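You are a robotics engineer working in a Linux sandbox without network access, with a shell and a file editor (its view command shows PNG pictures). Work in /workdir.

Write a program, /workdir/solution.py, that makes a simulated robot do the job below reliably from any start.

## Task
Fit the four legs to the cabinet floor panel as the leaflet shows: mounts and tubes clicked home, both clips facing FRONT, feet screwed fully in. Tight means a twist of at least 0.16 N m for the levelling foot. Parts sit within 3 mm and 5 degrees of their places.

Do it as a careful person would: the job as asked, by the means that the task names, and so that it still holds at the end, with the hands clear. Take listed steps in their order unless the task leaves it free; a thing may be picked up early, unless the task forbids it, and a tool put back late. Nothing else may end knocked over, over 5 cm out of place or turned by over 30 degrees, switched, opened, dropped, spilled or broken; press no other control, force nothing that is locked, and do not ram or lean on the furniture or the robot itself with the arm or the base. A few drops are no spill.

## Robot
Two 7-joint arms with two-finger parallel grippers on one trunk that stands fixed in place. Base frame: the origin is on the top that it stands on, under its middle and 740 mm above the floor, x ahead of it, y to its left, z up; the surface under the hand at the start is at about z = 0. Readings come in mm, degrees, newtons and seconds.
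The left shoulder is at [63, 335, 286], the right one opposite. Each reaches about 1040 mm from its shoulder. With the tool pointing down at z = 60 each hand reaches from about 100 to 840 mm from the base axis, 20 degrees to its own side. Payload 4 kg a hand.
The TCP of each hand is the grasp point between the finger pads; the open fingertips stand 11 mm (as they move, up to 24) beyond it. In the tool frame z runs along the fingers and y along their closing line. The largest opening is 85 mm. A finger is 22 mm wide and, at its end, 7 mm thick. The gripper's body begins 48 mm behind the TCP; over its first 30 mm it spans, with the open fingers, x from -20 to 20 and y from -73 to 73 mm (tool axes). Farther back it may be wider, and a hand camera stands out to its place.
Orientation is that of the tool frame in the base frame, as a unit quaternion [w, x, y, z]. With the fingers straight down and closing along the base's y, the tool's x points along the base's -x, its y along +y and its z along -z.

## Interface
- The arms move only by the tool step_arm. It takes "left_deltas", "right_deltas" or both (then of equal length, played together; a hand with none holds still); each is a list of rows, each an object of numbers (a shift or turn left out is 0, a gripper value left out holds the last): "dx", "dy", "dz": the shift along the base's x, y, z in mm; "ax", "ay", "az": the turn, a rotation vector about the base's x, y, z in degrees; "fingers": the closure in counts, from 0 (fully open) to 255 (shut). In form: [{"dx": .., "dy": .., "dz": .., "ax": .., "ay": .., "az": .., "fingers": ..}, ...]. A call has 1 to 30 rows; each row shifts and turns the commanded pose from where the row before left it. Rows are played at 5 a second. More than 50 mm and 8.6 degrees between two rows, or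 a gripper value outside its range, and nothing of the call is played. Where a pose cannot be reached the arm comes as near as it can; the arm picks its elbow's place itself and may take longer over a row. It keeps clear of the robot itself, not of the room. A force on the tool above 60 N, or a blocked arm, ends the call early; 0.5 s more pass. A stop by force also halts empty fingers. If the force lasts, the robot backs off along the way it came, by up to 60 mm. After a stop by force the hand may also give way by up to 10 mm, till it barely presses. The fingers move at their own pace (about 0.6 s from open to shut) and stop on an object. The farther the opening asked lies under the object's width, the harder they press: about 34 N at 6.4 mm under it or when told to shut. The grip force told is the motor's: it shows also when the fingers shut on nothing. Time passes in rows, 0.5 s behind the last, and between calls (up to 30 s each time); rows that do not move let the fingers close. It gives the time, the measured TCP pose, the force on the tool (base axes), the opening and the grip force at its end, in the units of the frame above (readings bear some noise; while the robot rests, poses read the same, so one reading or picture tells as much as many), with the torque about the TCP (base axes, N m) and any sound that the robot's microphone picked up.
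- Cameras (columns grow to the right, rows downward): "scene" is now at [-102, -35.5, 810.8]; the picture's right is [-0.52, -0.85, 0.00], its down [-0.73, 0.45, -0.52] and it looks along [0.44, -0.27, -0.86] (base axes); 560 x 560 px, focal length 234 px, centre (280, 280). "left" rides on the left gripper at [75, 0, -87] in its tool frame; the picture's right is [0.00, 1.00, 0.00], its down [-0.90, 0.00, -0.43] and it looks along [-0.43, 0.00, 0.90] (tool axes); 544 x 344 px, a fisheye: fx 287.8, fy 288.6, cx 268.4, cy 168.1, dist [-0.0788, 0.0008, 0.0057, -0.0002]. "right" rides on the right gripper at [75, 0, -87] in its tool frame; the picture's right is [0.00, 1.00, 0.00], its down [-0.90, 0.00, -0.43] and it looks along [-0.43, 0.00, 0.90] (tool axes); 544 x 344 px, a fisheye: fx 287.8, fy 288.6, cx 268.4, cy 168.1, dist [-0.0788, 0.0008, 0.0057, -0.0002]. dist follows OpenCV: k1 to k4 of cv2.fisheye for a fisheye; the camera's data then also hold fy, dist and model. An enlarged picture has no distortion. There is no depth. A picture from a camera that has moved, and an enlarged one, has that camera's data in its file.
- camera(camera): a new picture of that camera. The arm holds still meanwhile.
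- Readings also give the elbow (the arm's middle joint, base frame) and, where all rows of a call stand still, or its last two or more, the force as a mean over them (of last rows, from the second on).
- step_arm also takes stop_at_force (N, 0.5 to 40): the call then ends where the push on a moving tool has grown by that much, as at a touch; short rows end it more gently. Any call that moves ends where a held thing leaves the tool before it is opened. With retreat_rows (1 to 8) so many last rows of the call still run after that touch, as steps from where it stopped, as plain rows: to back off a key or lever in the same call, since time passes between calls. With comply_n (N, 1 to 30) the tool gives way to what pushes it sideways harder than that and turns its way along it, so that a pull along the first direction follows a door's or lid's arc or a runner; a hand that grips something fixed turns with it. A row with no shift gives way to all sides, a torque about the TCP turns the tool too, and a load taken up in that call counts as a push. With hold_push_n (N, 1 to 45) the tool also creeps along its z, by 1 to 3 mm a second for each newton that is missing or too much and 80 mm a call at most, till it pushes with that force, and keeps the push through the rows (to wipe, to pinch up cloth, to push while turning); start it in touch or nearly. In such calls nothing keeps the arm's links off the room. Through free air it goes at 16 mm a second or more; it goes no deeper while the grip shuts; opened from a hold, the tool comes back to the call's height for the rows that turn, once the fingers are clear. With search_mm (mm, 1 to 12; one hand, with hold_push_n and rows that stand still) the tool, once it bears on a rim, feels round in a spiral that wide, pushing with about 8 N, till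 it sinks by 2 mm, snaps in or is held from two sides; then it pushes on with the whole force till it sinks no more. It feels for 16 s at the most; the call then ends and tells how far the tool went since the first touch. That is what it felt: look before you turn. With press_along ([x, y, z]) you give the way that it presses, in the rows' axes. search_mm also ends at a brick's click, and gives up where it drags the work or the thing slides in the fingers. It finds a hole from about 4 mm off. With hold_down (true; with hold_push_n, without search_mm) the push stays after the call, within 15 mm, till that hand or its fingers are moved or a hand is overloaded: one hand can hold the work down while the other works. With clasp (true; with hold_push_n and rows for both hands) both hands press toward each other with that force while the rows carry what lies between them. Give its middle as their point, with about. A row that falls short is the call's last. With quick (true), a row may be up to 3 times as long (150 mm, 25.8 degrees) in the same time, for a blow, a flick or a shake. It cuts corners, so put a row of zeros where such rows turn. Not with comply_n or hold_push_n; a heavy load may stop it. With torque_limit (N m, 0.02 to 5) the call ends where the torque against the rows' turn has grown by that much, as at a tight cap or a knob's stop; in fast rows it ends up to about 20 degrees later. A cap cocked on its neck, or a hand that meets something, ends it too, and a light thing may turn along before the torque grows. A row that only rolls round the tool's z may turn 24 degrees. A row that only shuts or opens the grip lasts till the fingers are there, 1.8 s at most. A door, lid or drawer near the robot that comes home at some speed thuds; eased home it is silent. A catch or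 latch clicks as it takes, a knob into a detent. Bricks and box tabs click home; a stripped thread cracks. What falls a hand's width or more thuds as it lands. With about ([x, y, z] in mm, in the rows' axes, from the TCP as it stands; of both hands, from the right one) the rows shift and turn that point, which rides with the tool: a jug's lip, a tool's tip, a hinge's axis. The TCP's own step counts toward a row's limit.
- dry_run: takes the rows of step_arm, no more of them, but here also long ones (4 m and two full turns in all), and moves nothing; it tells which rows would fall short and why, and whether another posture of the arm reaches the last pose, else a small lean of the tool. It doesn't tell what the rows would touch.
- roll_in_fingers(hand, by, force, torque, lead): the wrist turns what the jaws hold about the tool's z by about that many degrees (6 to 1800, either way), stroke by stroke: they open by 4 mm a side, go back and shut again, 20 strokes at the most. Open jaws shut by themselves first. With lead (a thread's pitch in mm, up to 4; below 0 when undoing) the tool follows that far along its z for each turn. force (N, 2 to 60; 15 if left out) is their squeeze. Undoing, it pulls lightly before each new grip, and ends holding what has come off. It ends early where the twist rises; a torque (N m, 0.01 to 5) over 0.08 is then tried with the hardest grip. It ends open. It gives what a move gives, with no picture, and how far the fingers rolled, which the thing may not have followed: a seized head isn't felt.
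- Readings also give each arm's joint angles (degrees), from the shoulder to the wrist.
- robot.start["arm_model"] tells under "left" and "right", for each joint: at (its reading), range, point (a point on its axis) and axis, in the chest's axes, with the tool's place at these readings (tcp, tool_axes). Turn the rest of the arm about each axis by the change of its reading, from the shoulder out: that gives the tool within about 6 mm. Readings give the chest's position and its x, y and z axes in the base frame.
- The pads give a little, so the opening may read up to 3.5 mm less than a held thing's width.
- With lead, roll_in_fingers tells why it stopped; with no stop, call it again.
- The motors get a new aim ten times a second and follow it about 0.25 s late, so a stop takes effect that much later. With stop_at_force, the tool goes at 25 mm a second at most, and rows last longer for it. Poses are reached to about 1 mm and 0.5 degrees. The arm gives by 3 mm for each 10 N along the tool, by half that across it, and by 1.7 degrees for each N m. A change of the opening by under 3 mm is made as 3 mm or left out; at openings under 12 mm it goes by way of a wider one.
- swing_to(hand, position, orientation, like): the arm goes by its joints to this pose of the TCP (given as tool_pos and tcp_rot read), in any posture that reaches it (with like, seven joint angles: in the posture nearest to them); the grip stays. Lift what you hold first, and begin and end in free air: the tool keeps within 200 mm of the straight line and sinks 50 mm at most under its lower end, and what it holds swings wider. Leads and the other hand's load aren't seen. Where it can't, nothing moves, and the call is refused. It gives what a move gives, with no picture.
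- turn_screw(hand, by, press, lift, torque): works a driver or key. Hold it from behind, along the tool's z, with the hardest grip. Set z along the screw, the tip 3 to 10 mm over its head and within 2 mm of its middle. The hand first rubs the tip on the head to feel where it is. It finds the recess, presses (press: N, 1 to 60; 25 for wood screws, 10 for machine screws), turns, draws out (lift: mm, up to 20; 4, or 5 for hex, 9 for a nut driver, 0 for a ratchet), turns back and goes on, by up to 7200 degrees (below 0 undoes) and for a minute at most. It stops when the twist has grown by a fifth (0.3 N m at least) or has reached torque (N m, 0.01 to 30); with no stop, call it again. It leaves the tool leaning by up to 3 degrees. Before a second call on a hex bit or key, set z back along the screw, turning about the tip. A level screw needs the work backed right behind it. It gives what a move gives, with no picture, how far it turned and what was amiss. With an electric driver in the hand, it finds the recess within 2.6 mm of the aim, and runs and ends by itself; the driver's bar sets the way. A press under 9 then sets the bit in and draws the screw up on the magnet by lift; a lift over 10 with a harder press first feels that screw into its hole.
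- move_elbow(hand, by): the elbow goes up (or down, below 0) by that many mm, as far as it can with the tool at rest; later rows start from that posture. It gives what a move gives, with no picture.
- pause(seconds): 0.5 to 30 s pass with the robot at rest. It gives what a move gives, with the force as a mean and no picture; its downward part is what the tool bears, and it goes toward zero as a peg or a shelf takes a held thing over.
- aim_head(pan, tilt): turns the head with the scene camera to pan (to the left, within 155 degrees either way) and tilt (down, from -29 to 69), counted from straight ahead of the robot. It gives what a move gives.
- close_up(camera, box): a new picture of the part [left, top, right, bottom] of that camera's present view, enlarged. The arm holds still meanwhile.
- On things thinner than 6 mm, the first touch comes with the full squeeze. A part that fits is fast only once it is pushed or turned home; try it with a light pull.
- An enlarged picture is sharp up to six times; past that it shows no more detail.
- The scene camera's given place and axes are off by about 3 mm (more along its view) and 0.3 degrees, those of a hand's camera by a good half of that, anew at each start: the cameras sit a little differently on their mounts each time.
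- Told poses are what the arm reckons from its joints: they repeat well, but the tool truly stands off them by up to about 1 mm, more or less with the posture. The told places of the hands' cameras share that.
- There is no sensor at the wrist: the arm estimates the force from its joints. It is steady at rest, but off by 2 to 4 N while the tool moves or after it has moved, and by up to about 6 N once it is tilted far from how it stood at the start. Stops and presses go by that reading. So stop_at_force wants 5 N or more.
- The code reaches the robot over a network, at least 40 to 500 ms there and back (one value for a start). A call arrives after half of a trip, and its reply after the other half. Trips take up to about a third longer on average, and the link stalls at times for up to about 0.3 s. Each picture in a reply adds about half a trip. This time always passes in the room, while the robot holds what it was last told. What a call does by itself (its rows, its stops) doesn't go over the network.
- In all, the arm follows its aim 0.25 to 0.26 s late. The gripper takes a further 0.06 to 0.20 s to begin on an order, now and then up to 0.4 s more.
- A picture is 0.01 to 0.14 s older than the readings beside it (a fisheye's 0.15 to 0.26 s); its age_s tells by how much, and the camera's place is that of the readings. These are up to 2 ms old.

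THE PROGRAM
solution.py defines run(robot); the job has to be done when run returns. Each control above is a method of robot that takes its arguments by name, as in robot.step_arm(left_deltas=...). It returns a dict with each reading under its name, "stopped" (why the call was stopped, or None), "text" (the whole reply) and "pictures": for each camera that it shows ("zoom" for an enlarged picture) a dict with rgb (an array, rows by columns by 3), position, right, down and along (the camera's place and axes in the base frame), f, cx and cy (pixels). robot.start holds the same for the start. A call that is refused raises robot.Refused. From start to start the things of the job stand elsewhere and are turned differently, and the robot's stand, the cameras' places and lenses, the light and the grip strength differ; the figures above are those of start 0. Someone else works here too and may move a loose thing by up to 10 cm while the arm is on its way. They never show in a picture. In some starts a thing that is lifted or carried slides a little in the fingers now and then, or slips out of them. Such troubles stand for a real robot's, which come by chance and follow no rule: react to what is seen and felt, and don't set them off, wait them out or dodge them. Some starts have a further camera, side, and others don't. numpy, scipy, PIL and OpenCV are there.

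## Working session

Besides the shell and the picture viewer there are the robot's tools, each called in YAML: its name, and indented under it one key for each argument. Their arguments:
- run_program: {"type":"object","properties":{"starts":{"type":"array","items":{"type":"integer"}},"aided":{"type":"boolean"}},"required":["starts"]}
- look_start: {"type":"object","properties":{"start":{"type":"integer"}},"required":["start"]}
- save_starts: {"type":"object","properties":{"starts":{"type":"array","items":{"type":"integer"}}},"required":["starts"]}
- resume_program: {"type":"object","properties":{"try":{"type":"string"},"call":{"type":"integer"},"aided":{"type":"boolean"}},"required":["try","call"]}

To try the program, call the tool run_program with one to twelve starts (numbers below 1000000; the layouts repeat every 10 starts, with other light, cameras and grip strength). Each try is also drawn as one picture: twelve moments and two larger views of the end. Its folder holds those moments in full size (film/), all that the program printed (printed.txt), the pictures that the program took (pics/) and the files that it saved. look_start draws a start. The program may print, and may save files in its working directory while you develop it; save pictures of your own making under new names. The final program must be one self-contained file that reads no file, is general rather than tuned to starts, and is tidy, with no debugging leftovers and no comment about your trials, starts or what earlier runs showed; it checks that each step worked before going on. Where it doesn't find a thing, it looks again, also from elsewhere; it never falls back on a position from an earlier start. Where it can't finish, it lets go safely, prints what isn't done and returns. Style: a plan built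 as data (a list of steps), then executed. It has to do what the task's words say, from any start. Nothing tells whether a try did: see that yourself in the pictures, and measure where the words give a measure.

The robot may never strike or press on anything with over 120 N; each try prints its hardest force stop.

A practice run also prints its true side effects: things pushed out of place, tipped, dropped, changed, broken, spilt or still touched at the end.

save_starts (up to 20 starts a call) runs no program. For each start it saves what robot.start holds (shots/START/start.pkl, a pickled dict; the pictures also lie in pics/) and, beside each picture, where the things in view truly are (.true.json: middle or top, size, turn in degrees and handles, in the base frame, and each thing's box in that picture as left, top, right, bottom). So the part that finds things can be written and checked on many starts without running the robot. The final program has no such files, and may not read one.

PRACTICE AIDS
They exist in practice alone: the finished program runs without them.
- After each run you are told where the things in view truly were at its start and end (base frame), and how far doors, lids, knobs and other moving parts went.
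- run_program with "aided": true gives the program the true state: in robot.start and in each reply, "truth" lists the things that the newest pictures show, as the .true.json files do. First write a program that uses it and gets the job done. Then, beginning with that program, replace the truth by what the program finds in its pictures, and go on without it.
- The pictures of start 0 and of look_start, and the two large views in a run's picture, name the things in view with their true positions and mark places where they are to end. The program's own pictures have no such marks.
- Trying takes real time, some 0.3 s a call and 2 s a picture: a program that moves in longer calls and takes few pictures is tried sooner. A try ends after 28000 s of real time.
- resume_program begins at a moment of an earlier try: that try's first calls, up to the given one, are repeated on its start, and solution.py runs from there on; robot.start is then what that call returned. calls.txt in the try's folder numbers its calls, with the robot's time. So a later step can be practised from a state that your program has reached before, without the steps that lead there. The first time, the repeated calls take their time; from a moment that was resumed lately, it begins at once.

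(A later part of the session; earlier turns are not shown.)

```bash
cd /workdir/dev; wc -l src/*; cat build.sh; cat src/f_job.py
```

```text
   121 src/a_geom.py
   296 src/b_models.py
   384 src/c_vision.py
   296 src/d_arm.py
   152 src/e_world.py
   720 src/f_job.py
  1969 total
#!/bin/bash
# build.sh [extra.py ...]: concatenates the sources and extras into solution.py
cd /workdir/dev
cat src/[a-y]_*.py "$@" > /workdir/solution.py
python3 -m py_compile /workdir/solution.py && wc -l /workdir/solution.py

# ---------------------------------------------------------------- the job

TILTS = (0, 7, -7, 14, -14, 22, -22, 30, -30, 38, -38, 45, -45, 52, -52)  # of a hand that fits a part
ALL_TILTS = tuple(np.arange(-180, 180, 7.5))  # of a hand that turns a part over
SPOTS = [(0, 0), (-80, 0), (0, 95), (0, -95)]  # free places on the panel
ABOVE = 60.0  # the hand looks at a part from this far over its grasp
BARRED = 100.0  # the cost of a pose that must not be used
STROKE = 50.0  # a foot is turned by so much at a time
TIGHT = 0.33  # N m; well over what the foot needs and well under what unlatches its mount


def crowding(gap):
    return 4 * np.exp(-np.maximum(gap, -5) / 6) + BARRED * (gap < 0)


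def cost(arm, poses, opening, obstacles, least=0.0):
    """How awkward each tool pose is for an arm."""
    lifted = poses.copy()
    lifted[..., 2, 3] = np.maximum(poses[..., 2, 3], 205)
    strain = np.maximum(arm.strain(poses), 0.9 * arm.strain(lifted))
    gap = np.full(strain.shape, -5.0)
    gap[strain <= 1] = clearance(poses[strain <= 1], hand_balls(opening), obstacles + [arm.neighbour]) - least
    return 6 * strain ** 2 + crowding(gap)


def barring(costs):
    return np.where(costs < BARRED, costs, np.inf)


def brushing(kind, grip, tilts, poses):
    """For a part at each pose, bars the grasps in which the fingers would meet it on their way down."""
    @lru_cache(None)
    def bars(x, y, z):
        pose = frame(pitch=-np.degrees(np.arctan2(x, np.hypot(y, z))), roll=np.degrees(np.arctan2(y, z)))
        return BARRED * (passing(pose @ grip.choices(tilts)[2], hand_balls(grip.opening), [(kind.shape, pose)]) < -0.7)

    return np.array([bars(*np.round(pose[2, :3], 2)) for pose in poses])


class Job:
    def __init__(self, robot):
        self.link = Link(robot)
        self.arms = [Arm(self.link, name) for name in ("right", "left")]
        self.world = World([arm.shoulder for arm in self.arms])
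        self.arm, self.held, self.hold = self.arms[0], None, None  # the working arm, its part and its grip

    # ------------------------------------------------------------ travelling

    def travel(self, goal, opening=None):
        """Takes the working hand over everything to a pose; more gently with a part in it."""
        arm = self.arm
        if opening is not None and abs(arm.width - opening) > 3:
            arm.grip(opening)
        stop = arm.follow(arm.route(goal, self.world.hazards()), mm=22 if self.held else 40)
        self.check_hold()
        if stop:
            raise Trouble(f"the {arm.name} arm was stopped on its way: {stop}")
        arm.lift_elbow()
        arm.settle(goal, 1.5)
        if arm.off(goal) > 4:
            raise Trouble(f"the {arm.name} hand fell short of its goal")

    def park(self):
        arm = self.arm
        if not arm.parked:
            self.travel(arm.from_polar([45 if arm.name == "left" else -90, 300, 330, 0, 0, 0]))
            if arm.wound > 25:
                with suppress(Trouble):
                    arm.unwind()
            arm.parked = True

    def use(self, arm):
        """Makes an arm the working one, with the other out of its way."""
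        if arm is not self.arm:
            self.park()
            self.arm = arm
        if arm.wound > 70:
            self.park()

    def clear_away(self):
        for arm in self.arms[::-1] if self.arm is self.arms[1] else self.arms:
            self.use(arm)
        self.park()

    def fit_arms(self):
        return [arm for arm in self.arms if arm.calibrated]

    def cheapest(self, failure, price):
        """Takes the arm with the least of the costs that `price` gives for it; gives it and that cost's index."""
        arms = self.fit_arms()
        costs = np.array([price(arm) + 2 * (arm is not self.arm) for arm in arms])
        if costs.min() >= BARRED:
            raise Trouble(failure)
        which, index = divmod(costs.argmin(), costs.shape[1])
        self.use(arms[which])
        return self.arm, index

    # ------------------------------------------------------------ finding

    def head_views(self):
        """The head's whole view and three close-ups of the bench, with the hands out of the way."""
        self.clear_away()
        head = View(self.link.call("camera", camera="scene")["pictures"]["scene"])
        gaze = head.eye - head.pose[:3, 2] * head.eye[2] / head.pose[2, 2]
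        patch = gaze + [(x, y, 20) for x in (-300, 300) for y in (-220, 220)]
        pictures = [self.link.close_up("scene", head.picture, head.pose, patch + (0, y, 0), 90) for y in (0, 380, -380)]
        limbs = [limb for arm in self.arms for limb in arm.limbs()]
        return head, [View(picture, blockers=limbs) for picture in pictures]

    def hand_views(self):
        """Views of the bench from each hand, from high up, one after the other."""
        for arm, bearings in zip(self.arms, ((-105, -55, 0, 55), (0, -55))):
            for bearing, tilt in product(bearings, (0, -25)):
                self.use(arm)
                self.travel(arm.from_polar([bearing, 350, 310, 0, tilt, 0]), 85)
                yield arm.look()

    def survey(self):
        """Finds the panel, the leaflet and the loose parts."""
        world, waiting, (overview, close_ups) = self.world, [], self.head_views()
        for view in chain(close_ups, self.hand_views()):
            waiting.append(view)
            if world.panel is None:
                panel = find_panel(view)
                if panel is None:
                    continue
                world.set_panel(panel)
                leaflet, score = find_leaflet(overview, panel)
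                world.leaflet = leaflet if score > 0.4 else None
            while waiting:
                world.take_in(waiting.pop())
            if all(world.missing(kind) <= 0 for kind in KINDS):
                break
        if world.panel is None:
            raise Trouble("the panel was not found")
        world.infer_holders()
        world.note_surroundings(close_ups)

    def lookouts(self, place, away, points=None):
        """Two views of a place from different sides, with the hand that gets there best."""
        options, hazards = [], self.world.hazards() + self.world.outskirts
        yaws, tilts, backs = (values.ravel() for values in np.meshgrid(np.arange(0, 360, 15), (-15, 0, 15, 30), (0, 110)))
        for arm in self.fit_arms():
            poses = tool((0, 0, 0), yaws, tilts)
            camera = poses @ arm.mounting
            poses[:, :3, 3] = place - camera[:, :3, 3] - (away + backs[:, None]) * camera[:, :3, 2]
            costs = cost(arm, poses, 85, hazards, 15) + lean_of(camera @ FINGERS_DOWN) / 15 + backs / 20
            pairs = costs[:, None] + costs + np.maximum(35 - between(camera[:, None, :3, 2], camera[:, :3, 2]), 0)
            best = list(divmod(pairs.argmin(), len(poses)))
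            options.append((pairs.min() + 6 * (arm is not self.arm), arm, poses[best]))
        awkward, arm, poses = min(options, key=FIRST)
        for pose in poses if awkward < BARRED else ():
            with suppress(Trouble):
                self.use(arm)
                self.travel(pose, 85)
                yield arm.look(points)

    def inspect(self, kind, place, floor=0.0):
        """Looks closely from two sides for a part that lies in any way; tells whether it is there."""
        views = list(self.lookouts(place, 270, place + grid(75, 75)))
        for view in views:
            view.blockers += self.world.things(place, 200)
        pose, score = locate(views, kind, place, floor) if views else (None, 0.0)
        if score > 0.45:
            self.world.loose.append(Part(kind, pose, strayed=True))
        return score > 0.45

    def glances(self, near):
        """Views in which a lost part may show, each with how remote a find in it may be."""
        yield from ((view, 300) for view in self.lookouts(near, 370))
        yield from ((view, 400) for view in self.head_views()[1])
        for step, reach in ((170, 500), (340, 900)):
            for shift in ((0, -step, 0), (0, step, 0), (-step / 2, 0, 0), (step / 2, 0, 0)):
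                yield from ((view, reach) for view in self.lookouts(near + shift, 370))

    def look_round(self, kind, near):
        """Looks for a part anew, round a place first and then farther and farther off."""
        near, finds, tried = np.r_[near[:2], LYING], [], []
        for view, reach in self.glances(near):
            view.blockers += self.world.things(near, 2000)
            finds += [(self.world.remoteness(place, near), place) for place in Ground(view, kind, near, reach).blobs()]
            for remoteness, place in sorted(finds, key=FIRST):
                if remoteness < reach and len(tried) < 16 and all(np.linalg.norm(place - old) > 25 for old in tried):
                    tried.append(place)
                    if self.inspect(kind, place):
                        return

    def sight(self, shape, guess, spread, slack, least, pivot=0.0, blockers=()):
        """The pose of a thing that stands within `slack` of a guess, from a close-up; else None."""
        points = apply(guess, shape.table[::4, :3])
        view = self.arm.look(np.vstack([points + (x, y, 0) for x in (-slack, slack) for y in (-slack, slack)]))
        view.blockers += blockers
        turns = np.array((0, -8, 8, -16, 16) if spread[5] > 5 else (0,))
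        poses = frame(guess[:3, 3], turns) @ shifted(guess, -guess[:3, 3])
        starts = search(view, shape, poses, grid(slack, 2.0), 2)
        pose, score, count = refit([view], shape, starts + [guess], spread, frame(apply(starts[0], pivot * UP)))
        return pose if score > least and count > shape.least / 2 else None

    def calibrate(self, name):
        """Finds how a hand's camera sits, by looking at holes or at a mount from several sides."""
        arm, world, options = next(arm for arm in self.arms if arm.name == name), self.world, []
        targets = [(HOLE_PAIR, site.pose, 0) for site in world.sites.values()]
        for shape, pose, top in targets + [(MOUNT.shape, part.pose, MOUNT.top) for part in world.lying(MOUNT)]:
            yaws = arm.polar(tool(pose[:3, 3], 0))[0] + np.arange(-115, 116, 10)
            poses = tool(apply(pose, np.outer(top + np.array([120, 70]), UP))[:, None], yaws)
            free = np.flatnonzero(cost(arm, poses, 85, world.obstacles(), 10).max(0) < BARRED)
            if len(free) > 8:
                chosen = poses[[0, 1, 0, 1], free[np.linspace(len(free) - 1, 0, 4).astype(int)]]
                options.append((arm.strain(chosen).max() - len(free) / 6 + (top > 0), chosen, shape, pose))
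        for _, poses, shape, pose in sorted(options, key=FIRST):
            views, points = [], apply(pose, shape.table[::4, :3])
            self.use(arm)
            for goal in poses:
                self.travel(goal, 85)
                views.append(arm.look(np.vstack([points + (x, y, 0) for x in (-10, 10) for y in (-10, 10)])))
            correction = calibrate(views, shape, search(views[0], shape, [pose], grid(12, 2.0))[0])
            if correction is not None:
                arm.mounting, arm.calibrated = arm.mounting @ correction, True
                return
        if arm is self.arms[0]:
            raise Trouble(f"the {name} camera could not be calibrated")

    # ------------------------------------------------------------ choosing grasps

    def place_costs(self, arm, kind, site, grasps):
        """For each of the part's like turns and each grasp: the tool's last pose and its cost."""
        poses = (site.home(kind) @ frame(yaw=np.array(kind.turns)))[:, None] @ grasps
        return poses, cost(arm, poses, kind.grip.opening, self.world.obstacles(site))

    def best_grasps(self, kind, poses, site, but=None):
        """For a part at each pose: the cost, the arm and the grasp that bring it to a site best."""
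        jaws, tilts, grasps = kind.grip.choices(TILTS)
        opening, obstacles, options = kind.grip.opening, self.world.obstacles(but), []
        extras = brushing(kind, kind.grip, TILTS, poses)
        for arm in self.fit_arms():
            placing = self.place_costs(arm, kind, site, grasps)[1].min(0) + abs(tilts) / 8 + kind.blindness(jaws, tilts)
            rows = [placing + extra + cost(arm, pose @ grasps, opening, obstacles)
                    for pose, extra in zip(poses, extras)]
            options.append([(row.min() + 2 * (arm is not self.arm), arm, grasps[row.argmin()]) for row in rows])
        return [min(ways, key=FIRST) for ways in zip(*options)]

    def choose(self, parts, site):
        """The part for a site, such that the other parts suit the other sites too; its best grasp."""
        kind = parts[0].kind
        sites = [site] + [other for other in self.world.sites.values()
                          if other is not site and kind in other.needs and kind not in other.kinds]
        options = [[self.best_grasps(kind, [part.pose], place, part)[0] for part in parts] for place in sites]
        costs = np.minimum([[option[0] for option in row] for row in options], BARRED)
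        costs[0] += [(2 + 60 * part.strayed) * part.tries - 150 * part.strayed - 1000 for part in parts]
        index = linear_sum_assignment(costs)[1][0]
        return parts[index], options[0][index]

    def regrasps(self, kind, site, but=None):
        """How hard it is to bring a part to a site, laying it down on the panel as often as needed.

        Gives the free poses on the panel, the cost from each, and that from each grasp of each hand and grip.
        """
        spots = self.world.panel @ frame(np.c_[SPOTS, np.zeros(len(SPOTS))])
        poses = (spots[:, None] @ np.vstack(kind.tumbles(30))).reshape(-1, 4, 4)
        corners = np.c_[kind.shape.corners[::2], np.zeros(len(kind.shape.corners[::2]))]
        poses = poses[clearance(poses, corners, [part.obstacle() for part in self.world.parts(but)] + self.world.robot) > 6]
        toppling = 3.0 * (apply(poses, kind.shape.middle)[:, 2] > PANEL_TOP + 33)
        prospects = barring(np.array([option[0] for option in self.best_grasps(kind, poses, site, but)])) + toppling
        obstacles, holds, onward = self.world.obstacles(but), {}, {}
        for grip in kind.grips:
            grasps, bars = grip.choices(ALL_TILTS)[2], brushing(kind, grip, ALL_TILTS, poses)
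            for arm in self.fit_arms():
                holds[arm, grip] = barring(bars + [cost(arm, pose @ grasps, grip.opening, obstacles, -1) for pose in poses])
        for _ in range(3):
            for hold, costs in holds.items():
                alike = (costs + prospects[:, None]).min(0).reshape(len(ALL_TILTS), len(kind.turns), -1)
< truncated lines 286-447 >
                view = arm.look(np.vstack([points + 6 * UP, points - (12 + slides[-1]) * UP]), load=False)
                turns = np.arange(-45, 45, 7.5) if kind is TUBE and (first or len(slides) > 1) else (0,)
                guesses = [raised(guess, -slide) @ frame(yaw=turn) for slide in slides for turn in turns]
                pose, score, _ = refit([view], kind.shape, guesses, spread, axes)
        if score < 0.4:
            raise Trouble(f"the {kind.name} in the fingers could not be made out")
        arm.load = (kind.shape, inverse(arm.pose) @ pose)

    # ------------------------------------------------------------ fitting

    def placement(self, site):
        """The turn of the held part on its site that suits the arm best, or None."""
        arm, kind = self.arm, self.held.kind
        poses, costs = self.place_costs(arm, kind, site, inverse(arm.load[1])[None])
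        costs = costs[:, 0] + abs(arm.polar(poses[:, 0])[:, 3] - arm.polar(arm.pose)[3]) / 120
        return kind.turns[np.argmin(costs)] if costs.min() < BARRED else None

    def goal(self, site, turn):
        return site.home(self.held.kind) @ frame(yaw=turn) @ inverse(self.arm.load[1])

    def viewpoint(self, site, goal):
        """A pose near the site from which the camera sees its mouth past the held part."""
        arm, kind = self.arm, self.held.kind
        shape, pose = site.target()
        ahead = frame(yaw=yaw_of(goal @ FINGERS_DOWN))
        options = []
        for shift in [(x, y, z) for x in (0, -35, -55, -75, -95) for y in (0, -45, 45) for z in (25, 55)]:
            candidate = shifted(goal, apply(ahead, shift) + kind.entry * UP)
            view = View(arm.lens, candidate @ arm.mounting, arm.blockers(candidate))
            rows = view.edges(shape, pose)[0]
            seen = rows[rows[:, 2] > shape.table[:, 2].max() - 1, 11].sum()
            hindrance = cost(arm, candidate, kind.grip.width, self.world.obstacles(), 12)
            options.append((seen, hindrance + np.linalg.norm(shift) / 60, candidate))
        most = max(option[0] for option in options) + 1e-9
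        return min(options, key=lambda option: option[1] - 15 * option[0] / most)[2]

    def sight_site(self, site):
        """Measures where the mouth of a site is."""
        shape, pose = site.target()
        spread = [2, 2, 0.7, 0.01, 0.01, 0.01 if TUBE in site.kinds else 2]
        found = self.sight(shape, pose, spread, 10, 0.4)
        if found is None:
            raise Trouble("the place for the part could not be made out")
        moved = found @ inverse(pose) @ site.pose
        site.pose = frame(np.r_[moved[:2, 3], PANEL_TOP], yaw_of(moved))

    def sink(self, height):
        """Lowers the held part to a height of the TCP, feeling round if it catches; tells if it got there."""
        arm, entered = self.arm, height + self.held.kind.entry - 4
        arm.move(raised(arm.pose, -12), mm=1.2, stop_at_force=8)
        self.check_hold()
        if arm.pose[2, 3] > entered:
            arm.push(12, search_mm=2.5)
        if height + 4.5 < arm.pose[2, 3] < entered:
            arm.move(raised(arm.pose, height - 3 - arm.pose[2, 3]), mm=2.5, stop_at_force=15)
        self.check_hold()
        return arm.pose[2, 3] < height + 4.5

    def insert(self, site):
        """Brings the held part into its place and clicks it home."""
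        arm, kind = self.arm, self.held.kind
        turn = self.placement(site)
        if turn is None or self.hold is not kind.grip or self.held.tries > 4:
            self.set_aside(site)
            raise Trouble(f"the {kind.name} has to be gripped anew")
        self.held.tries += 1
        self.travel(self.viewpoint(site, self.goal(site, turn)))
        self.sight_load()
        self.sight_site(site)
        goal = self.goal(site, turn)
        hover = raised(goal, kind.entry + 4)
        arm.follow(np.array([arm.pose, raised(hover, 14), hover]), mm=12)
        arm.settle(hover)
        self.check_hold()
        latches = self.link.latches
        seated = self.sink(goal[2, 3])
        if seated and kind.push:
            arm.press(kind.push, self.world.latches + 1)
            seated = self.link.latches > latches
        if not seated:
            arm.move(raised(arm.pose, hover[2, 3] + 16 - arm.pose[2, 3]), mm=6)
            self.check_hold()
            raise Trouble(f"the {kind.name} did not go home")
        self.let_go(kind.entry + ABOVE - 10 if kind is CLIP else ABOVE)
        site.kinds.append(kind)

    def press_home(self, site):
        """Grips a leg by its tube, from the side if it bears a foot, or by its bare mount, and presses it down."""
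        kind = TUBE if TUBE in site.kinds else MOUNT
        grip = SIDE_GRIP if FOOT in site.kinds else kind.grip
        jaws, tilts, grasps = grip.choices(np.arange(-70, 71, 5))
        ways = (site.home(kind) @ grasps)[:, None] @ frame(np.outer([-110, -70, -35, 0], UP))
        extra = abs(tilts) / 15 + np.random.default_rng(site.presses).uniform(0, min(site.presses, 4), len(ways))
        site.presses += 1
        for part in site.parts():
            if part.kind is not kind:
                extra += crowding(np.min([distance(ways, hand_balls(width), [(part.kind.shape, part.pose)])
                                          for width in (grip.width, grip.opening)], (0, 2)))
        arm, index = self.cheapest("the unlatched leg cannot be reached", lambda arm: (
            cost(arm, ways, grip.opening, self.world.obstacles(site)).max(1) + extra))
        self.travel(ways[index, 0], grip.opening)
        if not arm.move(ways[index, -1], mm=6, stop_at_force=8):
            arm.settle(ways[index, -1])
            arm.grip(0)
            if abs(arm.width - grip.width) < 3:
                arm.press(0.85 * MOUNT.push, self.world.latches, comply_n=2)
            arm.grip(grip.opening)
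        arm.move(ways[index, 0], mm=12)

    def relatch(self):
        """If a latch has been heard to open, presses the legs home again, the likeliest first."""
        link, world = self.link, self.world
        sites = sorted((site for site in world.sites.values() if site.kinds),
                       key=lambda site: apart(site.pose, link.culprits).min())
        for site in sites[:1] + sites:
            if link.latches < world.latches:
                with suppress(Trouble):
                    self.press_home(site)
        if link.latches < world.latches:
            raise Trouble("a leg is not latched")

    def face_clip(self, site):
        """Sees how a seated clip faces, and turns it to FRONT if it is off."""
        home = site.home(CLIP)
        views = list(self.lookouts(apply(home, (-25, 0, CLIP.top)), 200, home[:3, 3] + grid(35, 35) + 15 * UP))
        for view in views:
            view.blockers += [(part.kind.shape, part.pose) for part in self.world.parts() if part.kind is not CLIP]
        guesses = home @ frame(yaw=np.arange(-180, 180, 10))
        pose, score, _ = refit(views, CLIP.shape, guesses, [1, 1, 1, 0.01, 0.01, 5], home) if views else (home, 0, 0)
        if score < 0.3:
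            raise Trouble("the clip could not be made out")
        turns = np.linspace(wrap(yaw_of(pose) - yaw_of(home)), 0, 24)
        if abs(turns[0]) > 3:
            ways = home @ frame(yaw=turns) @ CLIP.grip.choices(TILTS)[2][:, None]
            arm, index = self.cheapest("the turned clip cannot be reached", lambda arm: (
                cost(arm, ways, CLIP.grip.opening, self.world.obstacles(site)).max(1)
                + lean_of(ways[:, 0] @ FINGERS_DOWN) / 4))
            self.hold = CLIP.grip
            self.travel(raised(ways[index, 0], CLIP.entry + 20), CLIP.grip.opening)
            if not arm.move(ways[index, 0], mm=5, stop_at_force=10):
                arm.settle(ways[index, 0])
                arm.grip(0)
                arm.follow(ways[index], degrees=3)
                arm.settle(ways[index, -1])
            self.let_go(CLIP.entry + 20)
            raise Trouble("the clip had to be turned to FRONT")

    def fit_part(self, kind, name):
        site = self.world.sites[name]
        if kind not in site.kinds:
            if self.held is None:
                if CLIP in site.kinds:
                    self.face_clip(site)
                self.pick(kind, site)
            self.use(self.arm)
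            self.insert(site)
        self.relatch()

    # ------------------------------------------------------------ screwing

    def stroke_path(self, site, first, last, tilt):
        """The tool's poses on a site's foot from one yaw to another."""
        return site.home(FOOT) @ FOOT.grip.grasp(np.linspace(first, last, 2 + int(abs(last - first) / 4)), tilt)

    def turn_foot(self, site, jaw, span, tilt, pace, limit):
        """Turns the gripped foot on, bearing down; gives the angle turned and whether the twist stopped it."""
        stop = self.arm.follow(self.stroke_path(site, jaw, jaw - span, tilt), mm=10, degrees=pace,
                               hold_push_n=8, press_along=DOWN, torque_limit=limit)
        turned = float(wrap(jaw + yaw_of(site.pose) - yaw_of(self.arm.pose)))
        site.turned += turned
        return turned, bool(stop) and "torque" in stop

    def turn_back(self, site, jaw, first, tilt):
        """Takes the open hand back to where a stroke begins."""
        path = self.stroke_path(site, jaw, first, tilt)
        self.arm.follow(np.concatenate([[self.arm.pose], path[1:]]))
        self.arm.settle(path[-1])

    def run_in(self, site, first, tilt):
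        """One quick stroke with a light grip; tells whether the foot ran freely."""
        self.arm.grip(FOOT.grip.width - 4)
        turned, met = self.turn_foot(site, first, min(STROKE, THREAD_TURN - 40 - site.turned), tilt, 8, 1.2 * TIGHT)
        self.arm.grip(FOOT.grip.width + 9)
        self.turn_back(site, first - turned, first, tilt)
        return not met

    def idle_twist(self, site, first, tilt):
        """What the twist reads while the open hand turns the foot's way."""
        twists = []
        for pose in self.stroke_path(site, first, first - 36, tilt)[1:]:
            self.arm.move(pose, degrees=2)
            twists.append(self.arm.twist)
        self.turn_back(site, first - 36, first, tilt)
        return np.mean(twists)

    def tighten(self, site, first, tilt, idle):
        """One slow stroke with a firm grip. The foot is tight if it stalls under the full twist, time after time."""
        arm, jaw, stalls = self.arm, first, 0
        arm.grip(0)
        arm.push(8, comply_n=2)
        for _ in range(20):
            if site.tight or jaw < first - STROKE / 2 and not stalls or self.link.latches < self.world.latches:
                break
            pace = 0.15 if stalls or site.turned > THREAD_TURN - 20 else 0.45
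            turned, met = self.turn_foot(site, jaw, 28 * pace, tilt, pace, max(idle + TIGHT - arm.twist, 0.08))
            jaw, stalls = jaw - turned, stalls + 1 if met and turned < 0.4 else 0
            site.tight = site.turned > THREAD_TURN - 270 and stalls >= (3 if site.turned > THREAD_TURN else 8)
        arm.grip(FOOT.grip.width + 9)
        if not site.tight:
            self.turn_back(site, jaw, first, tilt)

    def screw(self, name):
        """Turns a foot in till it is tight. Short strokes with the jaws along the mount's plate keep that latched."""
        site = self.world.sites[name]
        self.fit_part(FOOT, name)
        if site.tight:
            return
        jaws, tilts, _ = FOOT.grip.choices(TILTS)
        poses = site.pose @ frame((FOOT.seat - THREAD_LENGTH) * UP) @ FOOT.grip.grasp(
            jaws[:, None] + STROKE * np.array([-0.6, 0, 0.6]), tilts[:, None])
        arm, index = self.cheapest("the foot cannot be reached", lambda arm: (
            cost(arm, poses, FOOT.grip.opening, self.world.obstacles(site), 8).max(1)
            + abs(tilts) / 3 + 6 * abs(np.sin(np.radians(jaws)))))
        first, tilt, self.hold = jaws[index] + STROKE / 2, tilts[index], FOOT.grip
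        self.travel(raised(site.home(FOOT) @ FOOT.grip.grasp(jaws[index], tilt), 40), FOOT.grip.opening)
        pose = self.sight(FOOT.standing, site.home(FOOT), [2, 2, 5, 1, 1, 0.01], 6, 0.45, FOOT.top)
        if pose is None:
            if not site.turned:
                site.kinds.remove(FOOT)
                self.recover(FOOT, site.pose[:3, 3])
            raise Trouble("the foot was not seen on its leg")
        site.pose = shifted(site.pose, (apply(pose, FOOT.top * UP) - site.pose[:3, 3]) * [1, 1, 0])
        seen = (PANEL_TOP + FOOT.seat - pose[2, 3]) / THREAD_PITCH * 360
        if site.turned and abs(seen - site.turned) > 150:
            site.turned = seen + 60
        arm.move(site.home(FOOT) @ FOOT.grip.grasp(first, tilt), mm=10)
        arm.settle(site.home(FOOT) @ FOOT.grip.grasp(first, tilt))
        free, idle = True, None
        for _ in range(40):
            if site.tight or site.turned > THREAD_TURN + 360 or self.link.latches < self.world.latches:
                break
            if free and site.turned < THREAD_TURN - 55:
                free = self.run_in(site, first, tilt)
            else:
                idle = self.idle_twist(site, first, tilt) if idle is None else idle
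                self.tighten(site, first, tilt, idle)
        self.let_go(40)
        self.relatch()
        if not site.tight:
            raise Trouble("the foot is not tight yet")

    def give_up(self):
        """Sets down what the hand holds and takes the hands away."""
        if self.held:
            with suppress(Trouble):
                self.set_aside(self.world.sites["back left"])
        with suppress(Trouble):
            if self.held:
                self.arm.move(raised(self.arm.pose, -self.arm.pose[2, 3]), mm=4, stop_at_force=6)
                self.let_go(ABOVE)
            self.clear_away()


PLAN = ([("find the panel and the parts", Job.survey, ())]
        + [(f"calibrate the {name} hand's camera", Job.calibrate, (name,)) for name in ("left", "right")]
        + [(f"click the {name} {kind.name} home", Job.fit_part, (kind, name)) for kind in (MOUNT, TUBE) for name in SITES]
        + [(f"slide the {name} clip on", Job.fit_part, (CLIP, name)) for name in SITES if name.startswith("front")]
        + [step for name in SITES for step in ((f"set the {name} foot in", Job.fit_part, (FOOT, name)),
                                               (f"screw the {name} foot tight", Job.screw, (name,)))]
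        + [("take the hands away", Job.clear_away, ())])


def run(robot):
    job = Job(robot)
    for number, (title, action, arguments) in enumerate(PLAN):
        for _ in range(14):
            try:
                action(job, *arguments)
                break
            except (Trouble, ValueError) as trouble:
                print(f"{title}: {trouble}")
        else:
            job.give_up()
            print("Not done: " + "; ".join(step[0] for step in PLAN[number:]))
            return
    print("All four legs are fitted.")
```

```bash
cd /workdir/dev; cat src/a_geom.py src/d_arm.py
```

```text
"""Fits four legs to the cabinet floor panel: mounts, tubes, two clips, feet.

Lengths are mm and angles degrees; poses are 4 x 4 matrices in the base frame.
"""
from contextlib import suppress
from functools import lru_cache
from itertools import chain, product
from operator import itemgetter

import cv2
import numpy as np
from scipy.optimize import least_squares, linear_sum_assignment
from scipy.spatial.transform import Rotation

# ---------------------------------------------------------------- geometry

UP = np.array([0.0, 0.0, 1.0])
FINGERS_DOWN = np.diag([1.0, -1.0, -1.0, 1.0])
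FIRST, SECOND = itemgetter(0), itemgetter(1)


def frame(place=(0, 0, 0), yaw=0.0, pitch=0.0, roll=0.0):
    """Pose (or stack of poses) from a place and turns about z, y and x."""
    place = np.asarray(place, float)
    x, y, z, a, b, c = np.broadcast_arrays(place[..., 0], place[..., 1], place[..., 2],
                                           np.radians(yaw), np.radians(pitch), np.radians(roll))
    ca, sa, cb, sb, cc, sc = np.cos(a), np.sin(a), np.cos(b), np.sin(b), np.cos(c), np.sin(c)
    zero = np.zeros_like(x)
    rows = [[ca * cb, ca * sb * sc - sa * cc, ca * sb * cc + sa * sc, x],
            [sa * cb, sa * sb * sc + ca * cc, sa * sb * cc - ca * sc, y],
            [-sb, cb * sc, cb * cc, z],
            [zero, zero, zero, zero + 1]]
    return np.moveaxis(np.array(rows), (0, 1), (-2, -1))


def tool(place, yaw, tilt=0.0, roll=0.0):
    """Tool pose whose camera side heads to yaw and whose wrist leans that way by tilt."""
    return frame(place, yaw, tilt, roll) @ FINGERS_DOWN


def angles(pose):
    """Yaw, pitch and roll of a pose."""
    return np.degrees(np.stack([np.arctan2(pose[..., 1, 0], pose[..., 0, 0]),
                                np.arcsin(np.clip(-pose[..., 2, 0], -1, 1)),
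                                np.arctan2(pose[..., 2, 1], pose[..., 2, 2])], -1))


def yaw_of(pose):
    return angles(pose)[..., 0]


def lean_of(pose):
    """Angle between a pose's z and the vertical."""
    return between(pose[..., :3, 2], UP)


def wrap(angle, period=360.0):
    return (angle + period / 2) % period - period / 2


def inverse(pose):
    return np.linalg.inv(pose)


def apply(pose, points):
    """Points of a pose's own frame in the frame that the pose is given in."""
    points = np.asarray(points, float)
    moved = points @ np.swapaxes(pose[..., :3, :3], -1, -2)
    return moved + (pose[..., None, :3, 3] if points.ndim > 1 else pose[..., :3, 3])


def shifted(pose, by):
    return frame(by) @ pose


def raised(pose, height):
    return shifted(pose, (0, 0, height))


def nudge(step):
    """Pose from a shift and a rotation vector."""
    pose = frame(step[:3])
    pose[:3, :3] = Rotation.from_rotvec(step[3:], degrees=True).as_matrix()
    return pose


def difference(start, end):
    """Shift and rotation vector, along the base axes, that lead from one pose to another."""
    turn = Rotation.from_matrix(end[..., :3, :3] @ np.swapaxes(start[..., :3, :3], -1, -2))
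    return np.concatenate([end[..., :3, 3] - start[..., :3, 3], turn.as_rotvec(degrees=True)], -1)


def apart(a, b):
    """Level distance between two poses."""
    return np.linalg.norm(a[..., :2, 3] - b[..., :2, 3], axis=-1)


def unit(vectors):
    return vectors / np.maximum(np.linalg.norm(vectors, axis=-1, keepdims=True), 1e-9)


def between(a, b):
    """Angle between two unit vectors."""
    return np.degrees(np.arccos(np.clip(np.sum(a * b, -1), -1, 1)))


def arc(radius, centre=(0, 0), start=0.0, end=360.0, pieces=None):
    pieces = pieces or max(3, int(abs(end - start) / 360 * max(16, 3.2 * radius)))
    turn = np.radians(np.linspace(start, end, pieces + 1))
    return np.c_[np.cos(turn), np.sin(turn)] * radius + centre


def rectangle(x0, x1, y0, y1, corner=0.0):
    """Closed anticlockwise outline."""
    corners = [(x1 - corner, y1 - corner), (x0 + corner, y1 - corner),
               (x0 + corner, y0 + corner), (x1 - corner, y0 + corner)]
    if corner:
        corners = np.vstack([arc(corner, c, 90 * k, 90 * k + 90, 5) for k, c in enumerate(corners)])
    return np.vstack([corners, corners[:1]])


# ---------------------------------------------------------------- moving

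DOWN = [0, 0, -1]


class Trouble(Exception):
    """A step did not work out; it may be tried anew."""


def block(pose, half_x, half_y, top, rounding=0.0, bottom=0.0):
    """An upright obstacle: a box, or with rounding alone a cylinder."""
    return [pose[0, 3], pose[1, 3], np.radians(yaw_of(pose)), half_x, half_y, rounding, top, bottom]


def hand_balls(width):
    """Balls (x, y, z, radius) in the tool's frame that fill the hand."""
    balls = [(75, 0, -94, 23), (0, 0, -110, 42), (0, 0, -155, 44), (0, 0, -205, 48), (0, 0, -255, 48),
             (0, 0, -305, 50)]
    for side in (-1, 1):
        y = width / 2
        balls += [(x, side * (y + 3.5), tip_reach(width) - 4, 4) for x in (-7, 7)]
        balls += [(0, side * (y + 6), -2, 10), (0, side * (y + 14), -24, 15), (0, side * (y / 2 + 34), -56, 18),
                  (0, side * 60, -80, 12), (0, side * 22, -72, 22), (52, side * 22, -172, 27)]
    return np.array(balls, float)


def clearance(poses, balls, obstacles):
    """Least gap between the balls and the obstacles or the table, for each tool pose."""
    centres = apply(poses, balls[:, :3])[..., None, :]
    x, y, yaw, half_x, half_y, rounding, top, bottom = np.array(obstacles).T
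    dx, dy = centres[..., 0] - x, centres[..., 1] - y
    along = np.maximum(abs(dx * np.cos(yaw) + dy * np.sin(yaw)) - half_x, 0)
    across = np.maximum(abs(dy * np.cos(yaw) - dx * np.sin(yaw)) - half_y, 0)
    gaps = np.hypot(np.maximum(np.hypot(along, across) - rounding, 0), centres[..., 2] - np.clip(centres[..., 2], bottom, top))
    return np.min(np.minimum(gaps.min(-1), centres[..., 0, 2]) - balls[:, 3], -1)


def distance(poses, balls, things):
    """Least gap between the balls and some shapes, for each tool pose."""
    centres = apply(poses, balls[:, :3])
    gaps = [shape.gap(apply(inverse(pose), centres.reshape(-1, 3))) for shape, pose in things]
    return np.min(np.min(gaps, 0).reshape(centres.shape[:-1]) - balls[:, 3], -1)


def passing(poses, balls, things):
    """Least gap between the balls and some shapes while the tool sinks to each pose."""
    return distance(frame(np.outer(np.arange(0, 61, 10), UP)) @ poses[..., None, :, :], balls, things).min(-1)


def rod(start, end, radius):
    """A shape and its pose that wrap the line between two points."""
    shape, (x, y, z) = Shape(), np.subtract(end, start)
    shape.solid(arc(radius, pieces=12), 0, np.linalg.norm([x, y, z]) + radius)
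    return shape, frame(start, *np.degrees([np.arctan2(y, x), np.arctan2(np.hypot(x, y), z)]))


class Link:
    """The robot, its newest readings, and how many more latches it has heard snap shut than pop open."""

    def __init__(self, robot):
        self.robot, self.readings, self.latches = robot, dict(robot.start), 0
        self.culprits = frame()  # where the hands were at the last pop

    def call(self, control, **arguments):
        try:
            reply = getattr(self.robot, control)(**arguments)
        except self.robot.Refused as refusal:
            raise Trouble(f"{control} was refused: {refusal}")
        self.readings.update(reply)
        for line in reply["text"].splitlines():
            if line.startswith("heard"):
                self.latches += line.count("snap") - line.count("pop")
                if "pop" in line:
                    self.culprits = frame([reply["left_tool_pos"], reply["right_tool_pos"]])
        return reply

    def close_up(self, camera, lens, pose, points, least):
        """An enlarged picture that holds the points, as far as the camera sees them."""
        size = np.array(lens["rgb"].shape[1::-1])
        pixels = np.clip(project(lens, pose, points), 0, size)
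        side = int(np.clip(np.ptp(pixels, axis=0).max() * 1.1, least, size.min()))
        left, top = np.clip((pixels.min(0) + pixels.max(0) - side) / 2, 0, size - side).astype(int).tolist()
        return self.call("close_up", camera=camera, box=[left, top, left + side, top + side])["pictures"]["zoom"]


class Arm:
    def __init__(self, link, name):
        self.link, self.name = link, name
        model = link.readings["arm_model"][name]
        joints = np.array(model["point"] + [model["tcp"]])
        self.shoulder = np.r_[joints[0, :2], joints[1, 2]] + link.readings["chest position"]
        self.upper, self.fore, self.hand = np.linalg.norm(np.diff(joints[1::2], axis=0), axis=1)
        self.neighbour = block(frame(self.shoulder * [1, -1, 1]), 0, 0, 800, 85, 210)  # the other, parked arm
        self.lens = link.readings["pictures"][name]
        self.mounting = inverse(self.pose) @ camera_pose(self.lens)
        self.calibrated, self.parked = False, False
        self.load = None  # shape and pose, in the tool's frame, of what the fingers hold

    def reading(self, what):
        return self.link.readings[f"{self.name}_{what}"]

    @property
    def pose(self):
        w, x, y, z = self.reading("tcp_rot")
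        pose = frame(self.reading("tool_pos"))
        pose[:3, :3] = Rotation.from_quat([x, y, z, w]).as_matrix()
        return pose

    @property
    def width(self):
        return float(np.clip(self.reading("width"), 0, 85))

    def wrist(self, poses):
        """The wrist's place, from the shoulder, for each tool pose."""
        return poses[..., :3, 3] - self.hand * poses[..., :3, 2] - self.shoulder

    def polar(self, poses):
        """The wrist's bearing and distance from the shoulder, the TCP's height and the hand's turns."""
        wrist = self.wrist(poses)
        bearing = np.degrees(np.arctan2(wrist[..., 1], wrist[..., 0]))
        yaw, tilt, roll = np.moveaxis(angles(poses @ FINGERS_DOWN), -1, 0)
        return np.stack([bearing, np.hypot(wrist[..., 0], wrist[..., 1]), poses[..., 2, 3],
                         wrap(yaw - bearing), tilt, roll], -1)

    def from_polar(self, values):
        bearing, radius, height, twist, tilt, roll = np.moveaxis(np.asarray(values, float), -1, 0)
        poses = tool((0, 0, 0), bearing + twist, tilt, roll)
        out = np.stack([np.cos(np.radians(bearing)), np.sin(np.radians(bearing))], -1)
        poses[..., :2, 3] = self.shoulder[:2] + radius[..., None] * out + self.hand * poses[..., :2, 2]
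        poses[..., 2, 3] = height
        return poses

    def strain(self, poses):
        """How near the arm is to its limits at each pose: 0 at ease, 1 at the bound."""
        wrist = self.wrist(poses)
        upper = unit(self.elbow(wrist))
        forearm = unit(wrist - self.upper * upper)
        span = np.linalg.norm(wrist, axis=-1)
        bend = np.degrees(np.arccos(np.clip((span ** 2 - self.upper ** 2 - self.fore ** 2)
                                            / (2 * self.upper * self.fore), -1, 1)))
        hinge, level = np.cross(forearm, poses[..., :3, 2]), unit(np.cross(UP, wrist))
        forward = np.sum(hinge * level, -1)
        hinge = unit(hinge * np.sign(forward)[..., None] + 0.3 * level)
        flex, turn = between(forearm, poses[..., :3, 2]), between(hinge, -poses[..., :3, 1])
        bearing, radius, _, twist, _, roll = np.moveaxis(self.polar(poses), -1, 0)
        inward = -bearing * np.sign(self.shoulder[1])
        return np.max([np.clip(0.5 - 1.5 * forward, 0, 0.9), (bend - 125) / 17, (50 - bend) / 30, (flex - 90) / 20,
                       (turn - 100) / 55, (abs(twist) - 90) / 55, (inward - 70) / 18, (-inward - 120) / 35,
                       (220 - radius) / 60, (lean_of(poses @ FINGERS_DOWN) - 45) / 30, (abs(roll) - 8) / 17], 0)

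    def elbow(self, wrist):
        """The elbow's highest place, from the shoulder, for a wrist given from the shoulder."""
        span, way = np.linalg.norm(wrist, axis=-1, keepdims=True), unit(wrist)
        along = (span ** 2 + self.upper ** 2 - self.fore ** 2) / (2 * span)
        return along * way + np.sqrt(np.maximum(self.upper ** 2 - along ** 2, 0)) * unit(UP - way * way[..., 2:])

    def limbs(self):
        """The shapes and poses of the upper arm, the forearm and the hand."""
        joints = [self.shoulder, self.reading("elbow"), self.shoulder + self.wrist(self.pose), self.pose[:3, 3]]
        return [rod(start, end, 62) for start, end in zip(joints, joints[1:])]

    def balls(self):
        balls = hand_balls(self.width)
        if self.load:
            corners = apply(self.load[1], self.load[0].corners[::3])
            balls = np.vstack([balls, np.c_[corners, np.zeros(len(corners))]])
        return balls

    def play(self, steps, fingers=None, **options):
        """Plays rows of shifts and turns; returns why they were stopped, if they were."""
        rows = [dict(zip(("dx", "dy", "dz", "ax", "ay", "az"), map(float, step))) for step in steps]
        if fingers is not None:
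            rows[0]["fingers"] = int(np.clip((85 - fingers) * 2.97, 0, 255)) if fingers else 255
        self.parked = False
        for first in range(0, len(rows), 30):
            reply = self.link.call("step_arm", **{f"{self.name}_deltas": rows[first:first + 30]}, **options)
            if reply["stopped"] or "out of reach" in reply["text"]:
                return reply["stopped"] or "out of reach"
        return None

    def follow(self, path, mm=40.0, degrees=8.0, rest=1, **options):
        """Runs along a path of poses with an easy start and end."""
        steps = difference(path[:-1], path[1:])
        times = np.maximum(np.linalg.norm(steps[:, :3], axis=1) / mm, np.linalg.norm(steps[:, 3:], axis=1) / degrees)
        times = np.r_[0, np.cumsum(times + 1e-9)]
        pace = np.ones(int(np.ceil(times[-1] + (mm > 10))))
        pace[[0, -1]] = 0.5 if mm > 10 else 1.0
        marks = np.cumsum(pace) / pace.sum() * times[-1]
        poses = [path[0]]
        for mark in np.interp(marks, times, np.arange(len(path))):
            index = min(int(mark), len(steps) - 1)
            pose = nudge(np.r_[0, 0, 0, (mark - index) * steps[index, 3:]]) @ path[index]
            pose[:3, 3] = path[index, :3, 3] + (mark - index) * steps[index, :3]
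            poses.append(pose)
        poses = np.array(poses)
        return self.play(np.vstack([difference(poses[:-1], poses[1:]), np.zeros((rest, 6))]), **options)

    def move(self, goal, **options):
        return self.follow(np.array([self.pose, goal]), **options)

    def off(self, goal):
        """How far the tool is from a pose, in mm or degrees; its height counts half."""
        step = difference(self.pose, goal)
        return max(np.linalg.norm(step[:3] * [1, 1, 0.5]), np.linalg.norm(step[3:]))

    def settle(self, goal, within=0.6):
        """Corrects the pose by a part of what is missing, as the joints stick and then jump."""
        for _ in range(3):
            if self.off(goal) > within:
                step = 0.7 * difference(self.pose, goal)
                count = int(max(np.linalg.norm(step[:3]) / 10, np.linalg.norm(step[3:]) / 4)) + 1
                self.play([step / count] * count)

    def grip(self, opening):
        """Opens the fingers to a width, or shuts them (0)."""
        self.play([np.zeros(6)], fingers=opening)

    def push(self, force, rows=5, **options):
        """Bears down with a force for a while."""
        self.play(np.zeros((rows, 6)), hold_push_n=force, press_along=DOWN, **options)

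    def press(self, force, latches, **options):
        """Pushes down, harder and harder, till so many latches are shut."""
        for share in (0.4, 0.7, 0.85, 1.0):
            if self.link.latches < latches:
                self.push(share * force, **options)
        self.push(8, 3, **options)

    @property
    def twist(self):
        """The torque on the tool about the vertical."""
        return self.reading("torque")[2]

    def route(self, goal, obstacles):
        """A path that rises as far as needed, swings about the shoulder and sinks to the goal.

        Where no path keeps all margins, the best one will do if it is hardly tighter than its ends.
        """
        start, balls, share, ways = self.pose, self.balls(), np.linspace(0, 1, 25), []
        ends, hump = self.polar(np.array([start, goal])), np.sin(np.pi * share)
        allowed = max(1.05, self.strain(np.array([start, goal])).max() + 0.05)
        shapes = product(np.arange(ends[:, 2].min(), 420, 15), (0, 50, 120, -70, -140, -210), (0, 1))
        for floor, bulge, upright in sorted(shapes, key=lambda way: way[0] + abs(way[1]) / 2 + 100 * way[2]):
            values = ends[0] + np.outer(share, ends[1] - ends[0])
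            values[:, 1] += bulge * hump
            values[:, 2] = np.maximum(values[:, 2], floor)
            values[:, 4:] *= 1 - upright * hump[:, None]
            swing = self.from_polar(values)
            faults = np.max([100 * (self.strain(swing) - allowed), 12 - clearance(swing, balls, obstacles),
                             -clearance(swing, balls, [self.neighbour])], 0).clip(0)
            ways.append((faults.sum(), faults, swing))
            if not faults.any():
                break
        _, faults, swing = min(ways, key=FIRST)
        if faults.max() > max(faults[0], faults[-1]) + 8:
            raise Trouble(f"no free way for the {self.name} hand")
        return np.concatenate([[start], swing, [goal]])

    def lift_elbow(self):
        sag = self.shoulder[2] + self.elbow(self.wrist(self.pose))[2] - self.reading("elbow")[2]
        if sag > 15 and self.wound > 30:
            self.link.call("move_elbow", hand=self.name, by=float(sag))

    @property
    def wound(self):
        """How far the upper arm has turned away from its plain posture."""
        joints = self.reading("joint angles")
        return max(abs(joints[2]), -3 * joints[1])

    def swing(self, pose):
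        """Goes to a pose by the joints, into the arm's plain posture."""
        heading = self.polar(pose)[0] * self.link.readings["arm_model"][self.name]["axis"][0][2]
        self.link.call("swing_to", hand=self.name, position=pose[:3, 3].tolist(),
                       orientation=np.roll(Rotation.from_matrix(pose[:3, :3]).as_quat(), 1).tolist(),
                       like=[float(heading), 5.0, 0.0, self.reading("joint angles")[3], 0.0, 60.0, 0.0])

    def unwind(self):
        """Turns the parked arm back to its plain posture; a wrist that has flipped must stretch out for that."""
        pose = self.pose
        if self.reading("joint angles")[5] < 0:
            self.swing(self.from_polar(self.polar(pose) + [0, 0, 0.6 * self.hand, 0, -66, 0]))
        self.swing(pose)

    def blockers(self, pose, load=True):
        found = [(finger_shape(self.width), pose)]
        return found + ([(self.load[0], pose @ self.load[1])] if self.load and load else [])

    def look(self, points=None, load=True):
        """A view from the hand's camera: the whole, or a close-up of the points."""
        if points is None:
            picture = self.link.call("camera", camera=self.name)["pictures"][self.name]
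            return View(picture, self.pose @ self.mounting, [(finger_shape(self.width, 3.5), self.pose)])
        picture = self.link.close_up(self.name, self.lens, self.pose @ self.mounting, points, 90)
        return View(picture, self.pose @ self.mounting, self.blockers(self.pose, load))
```

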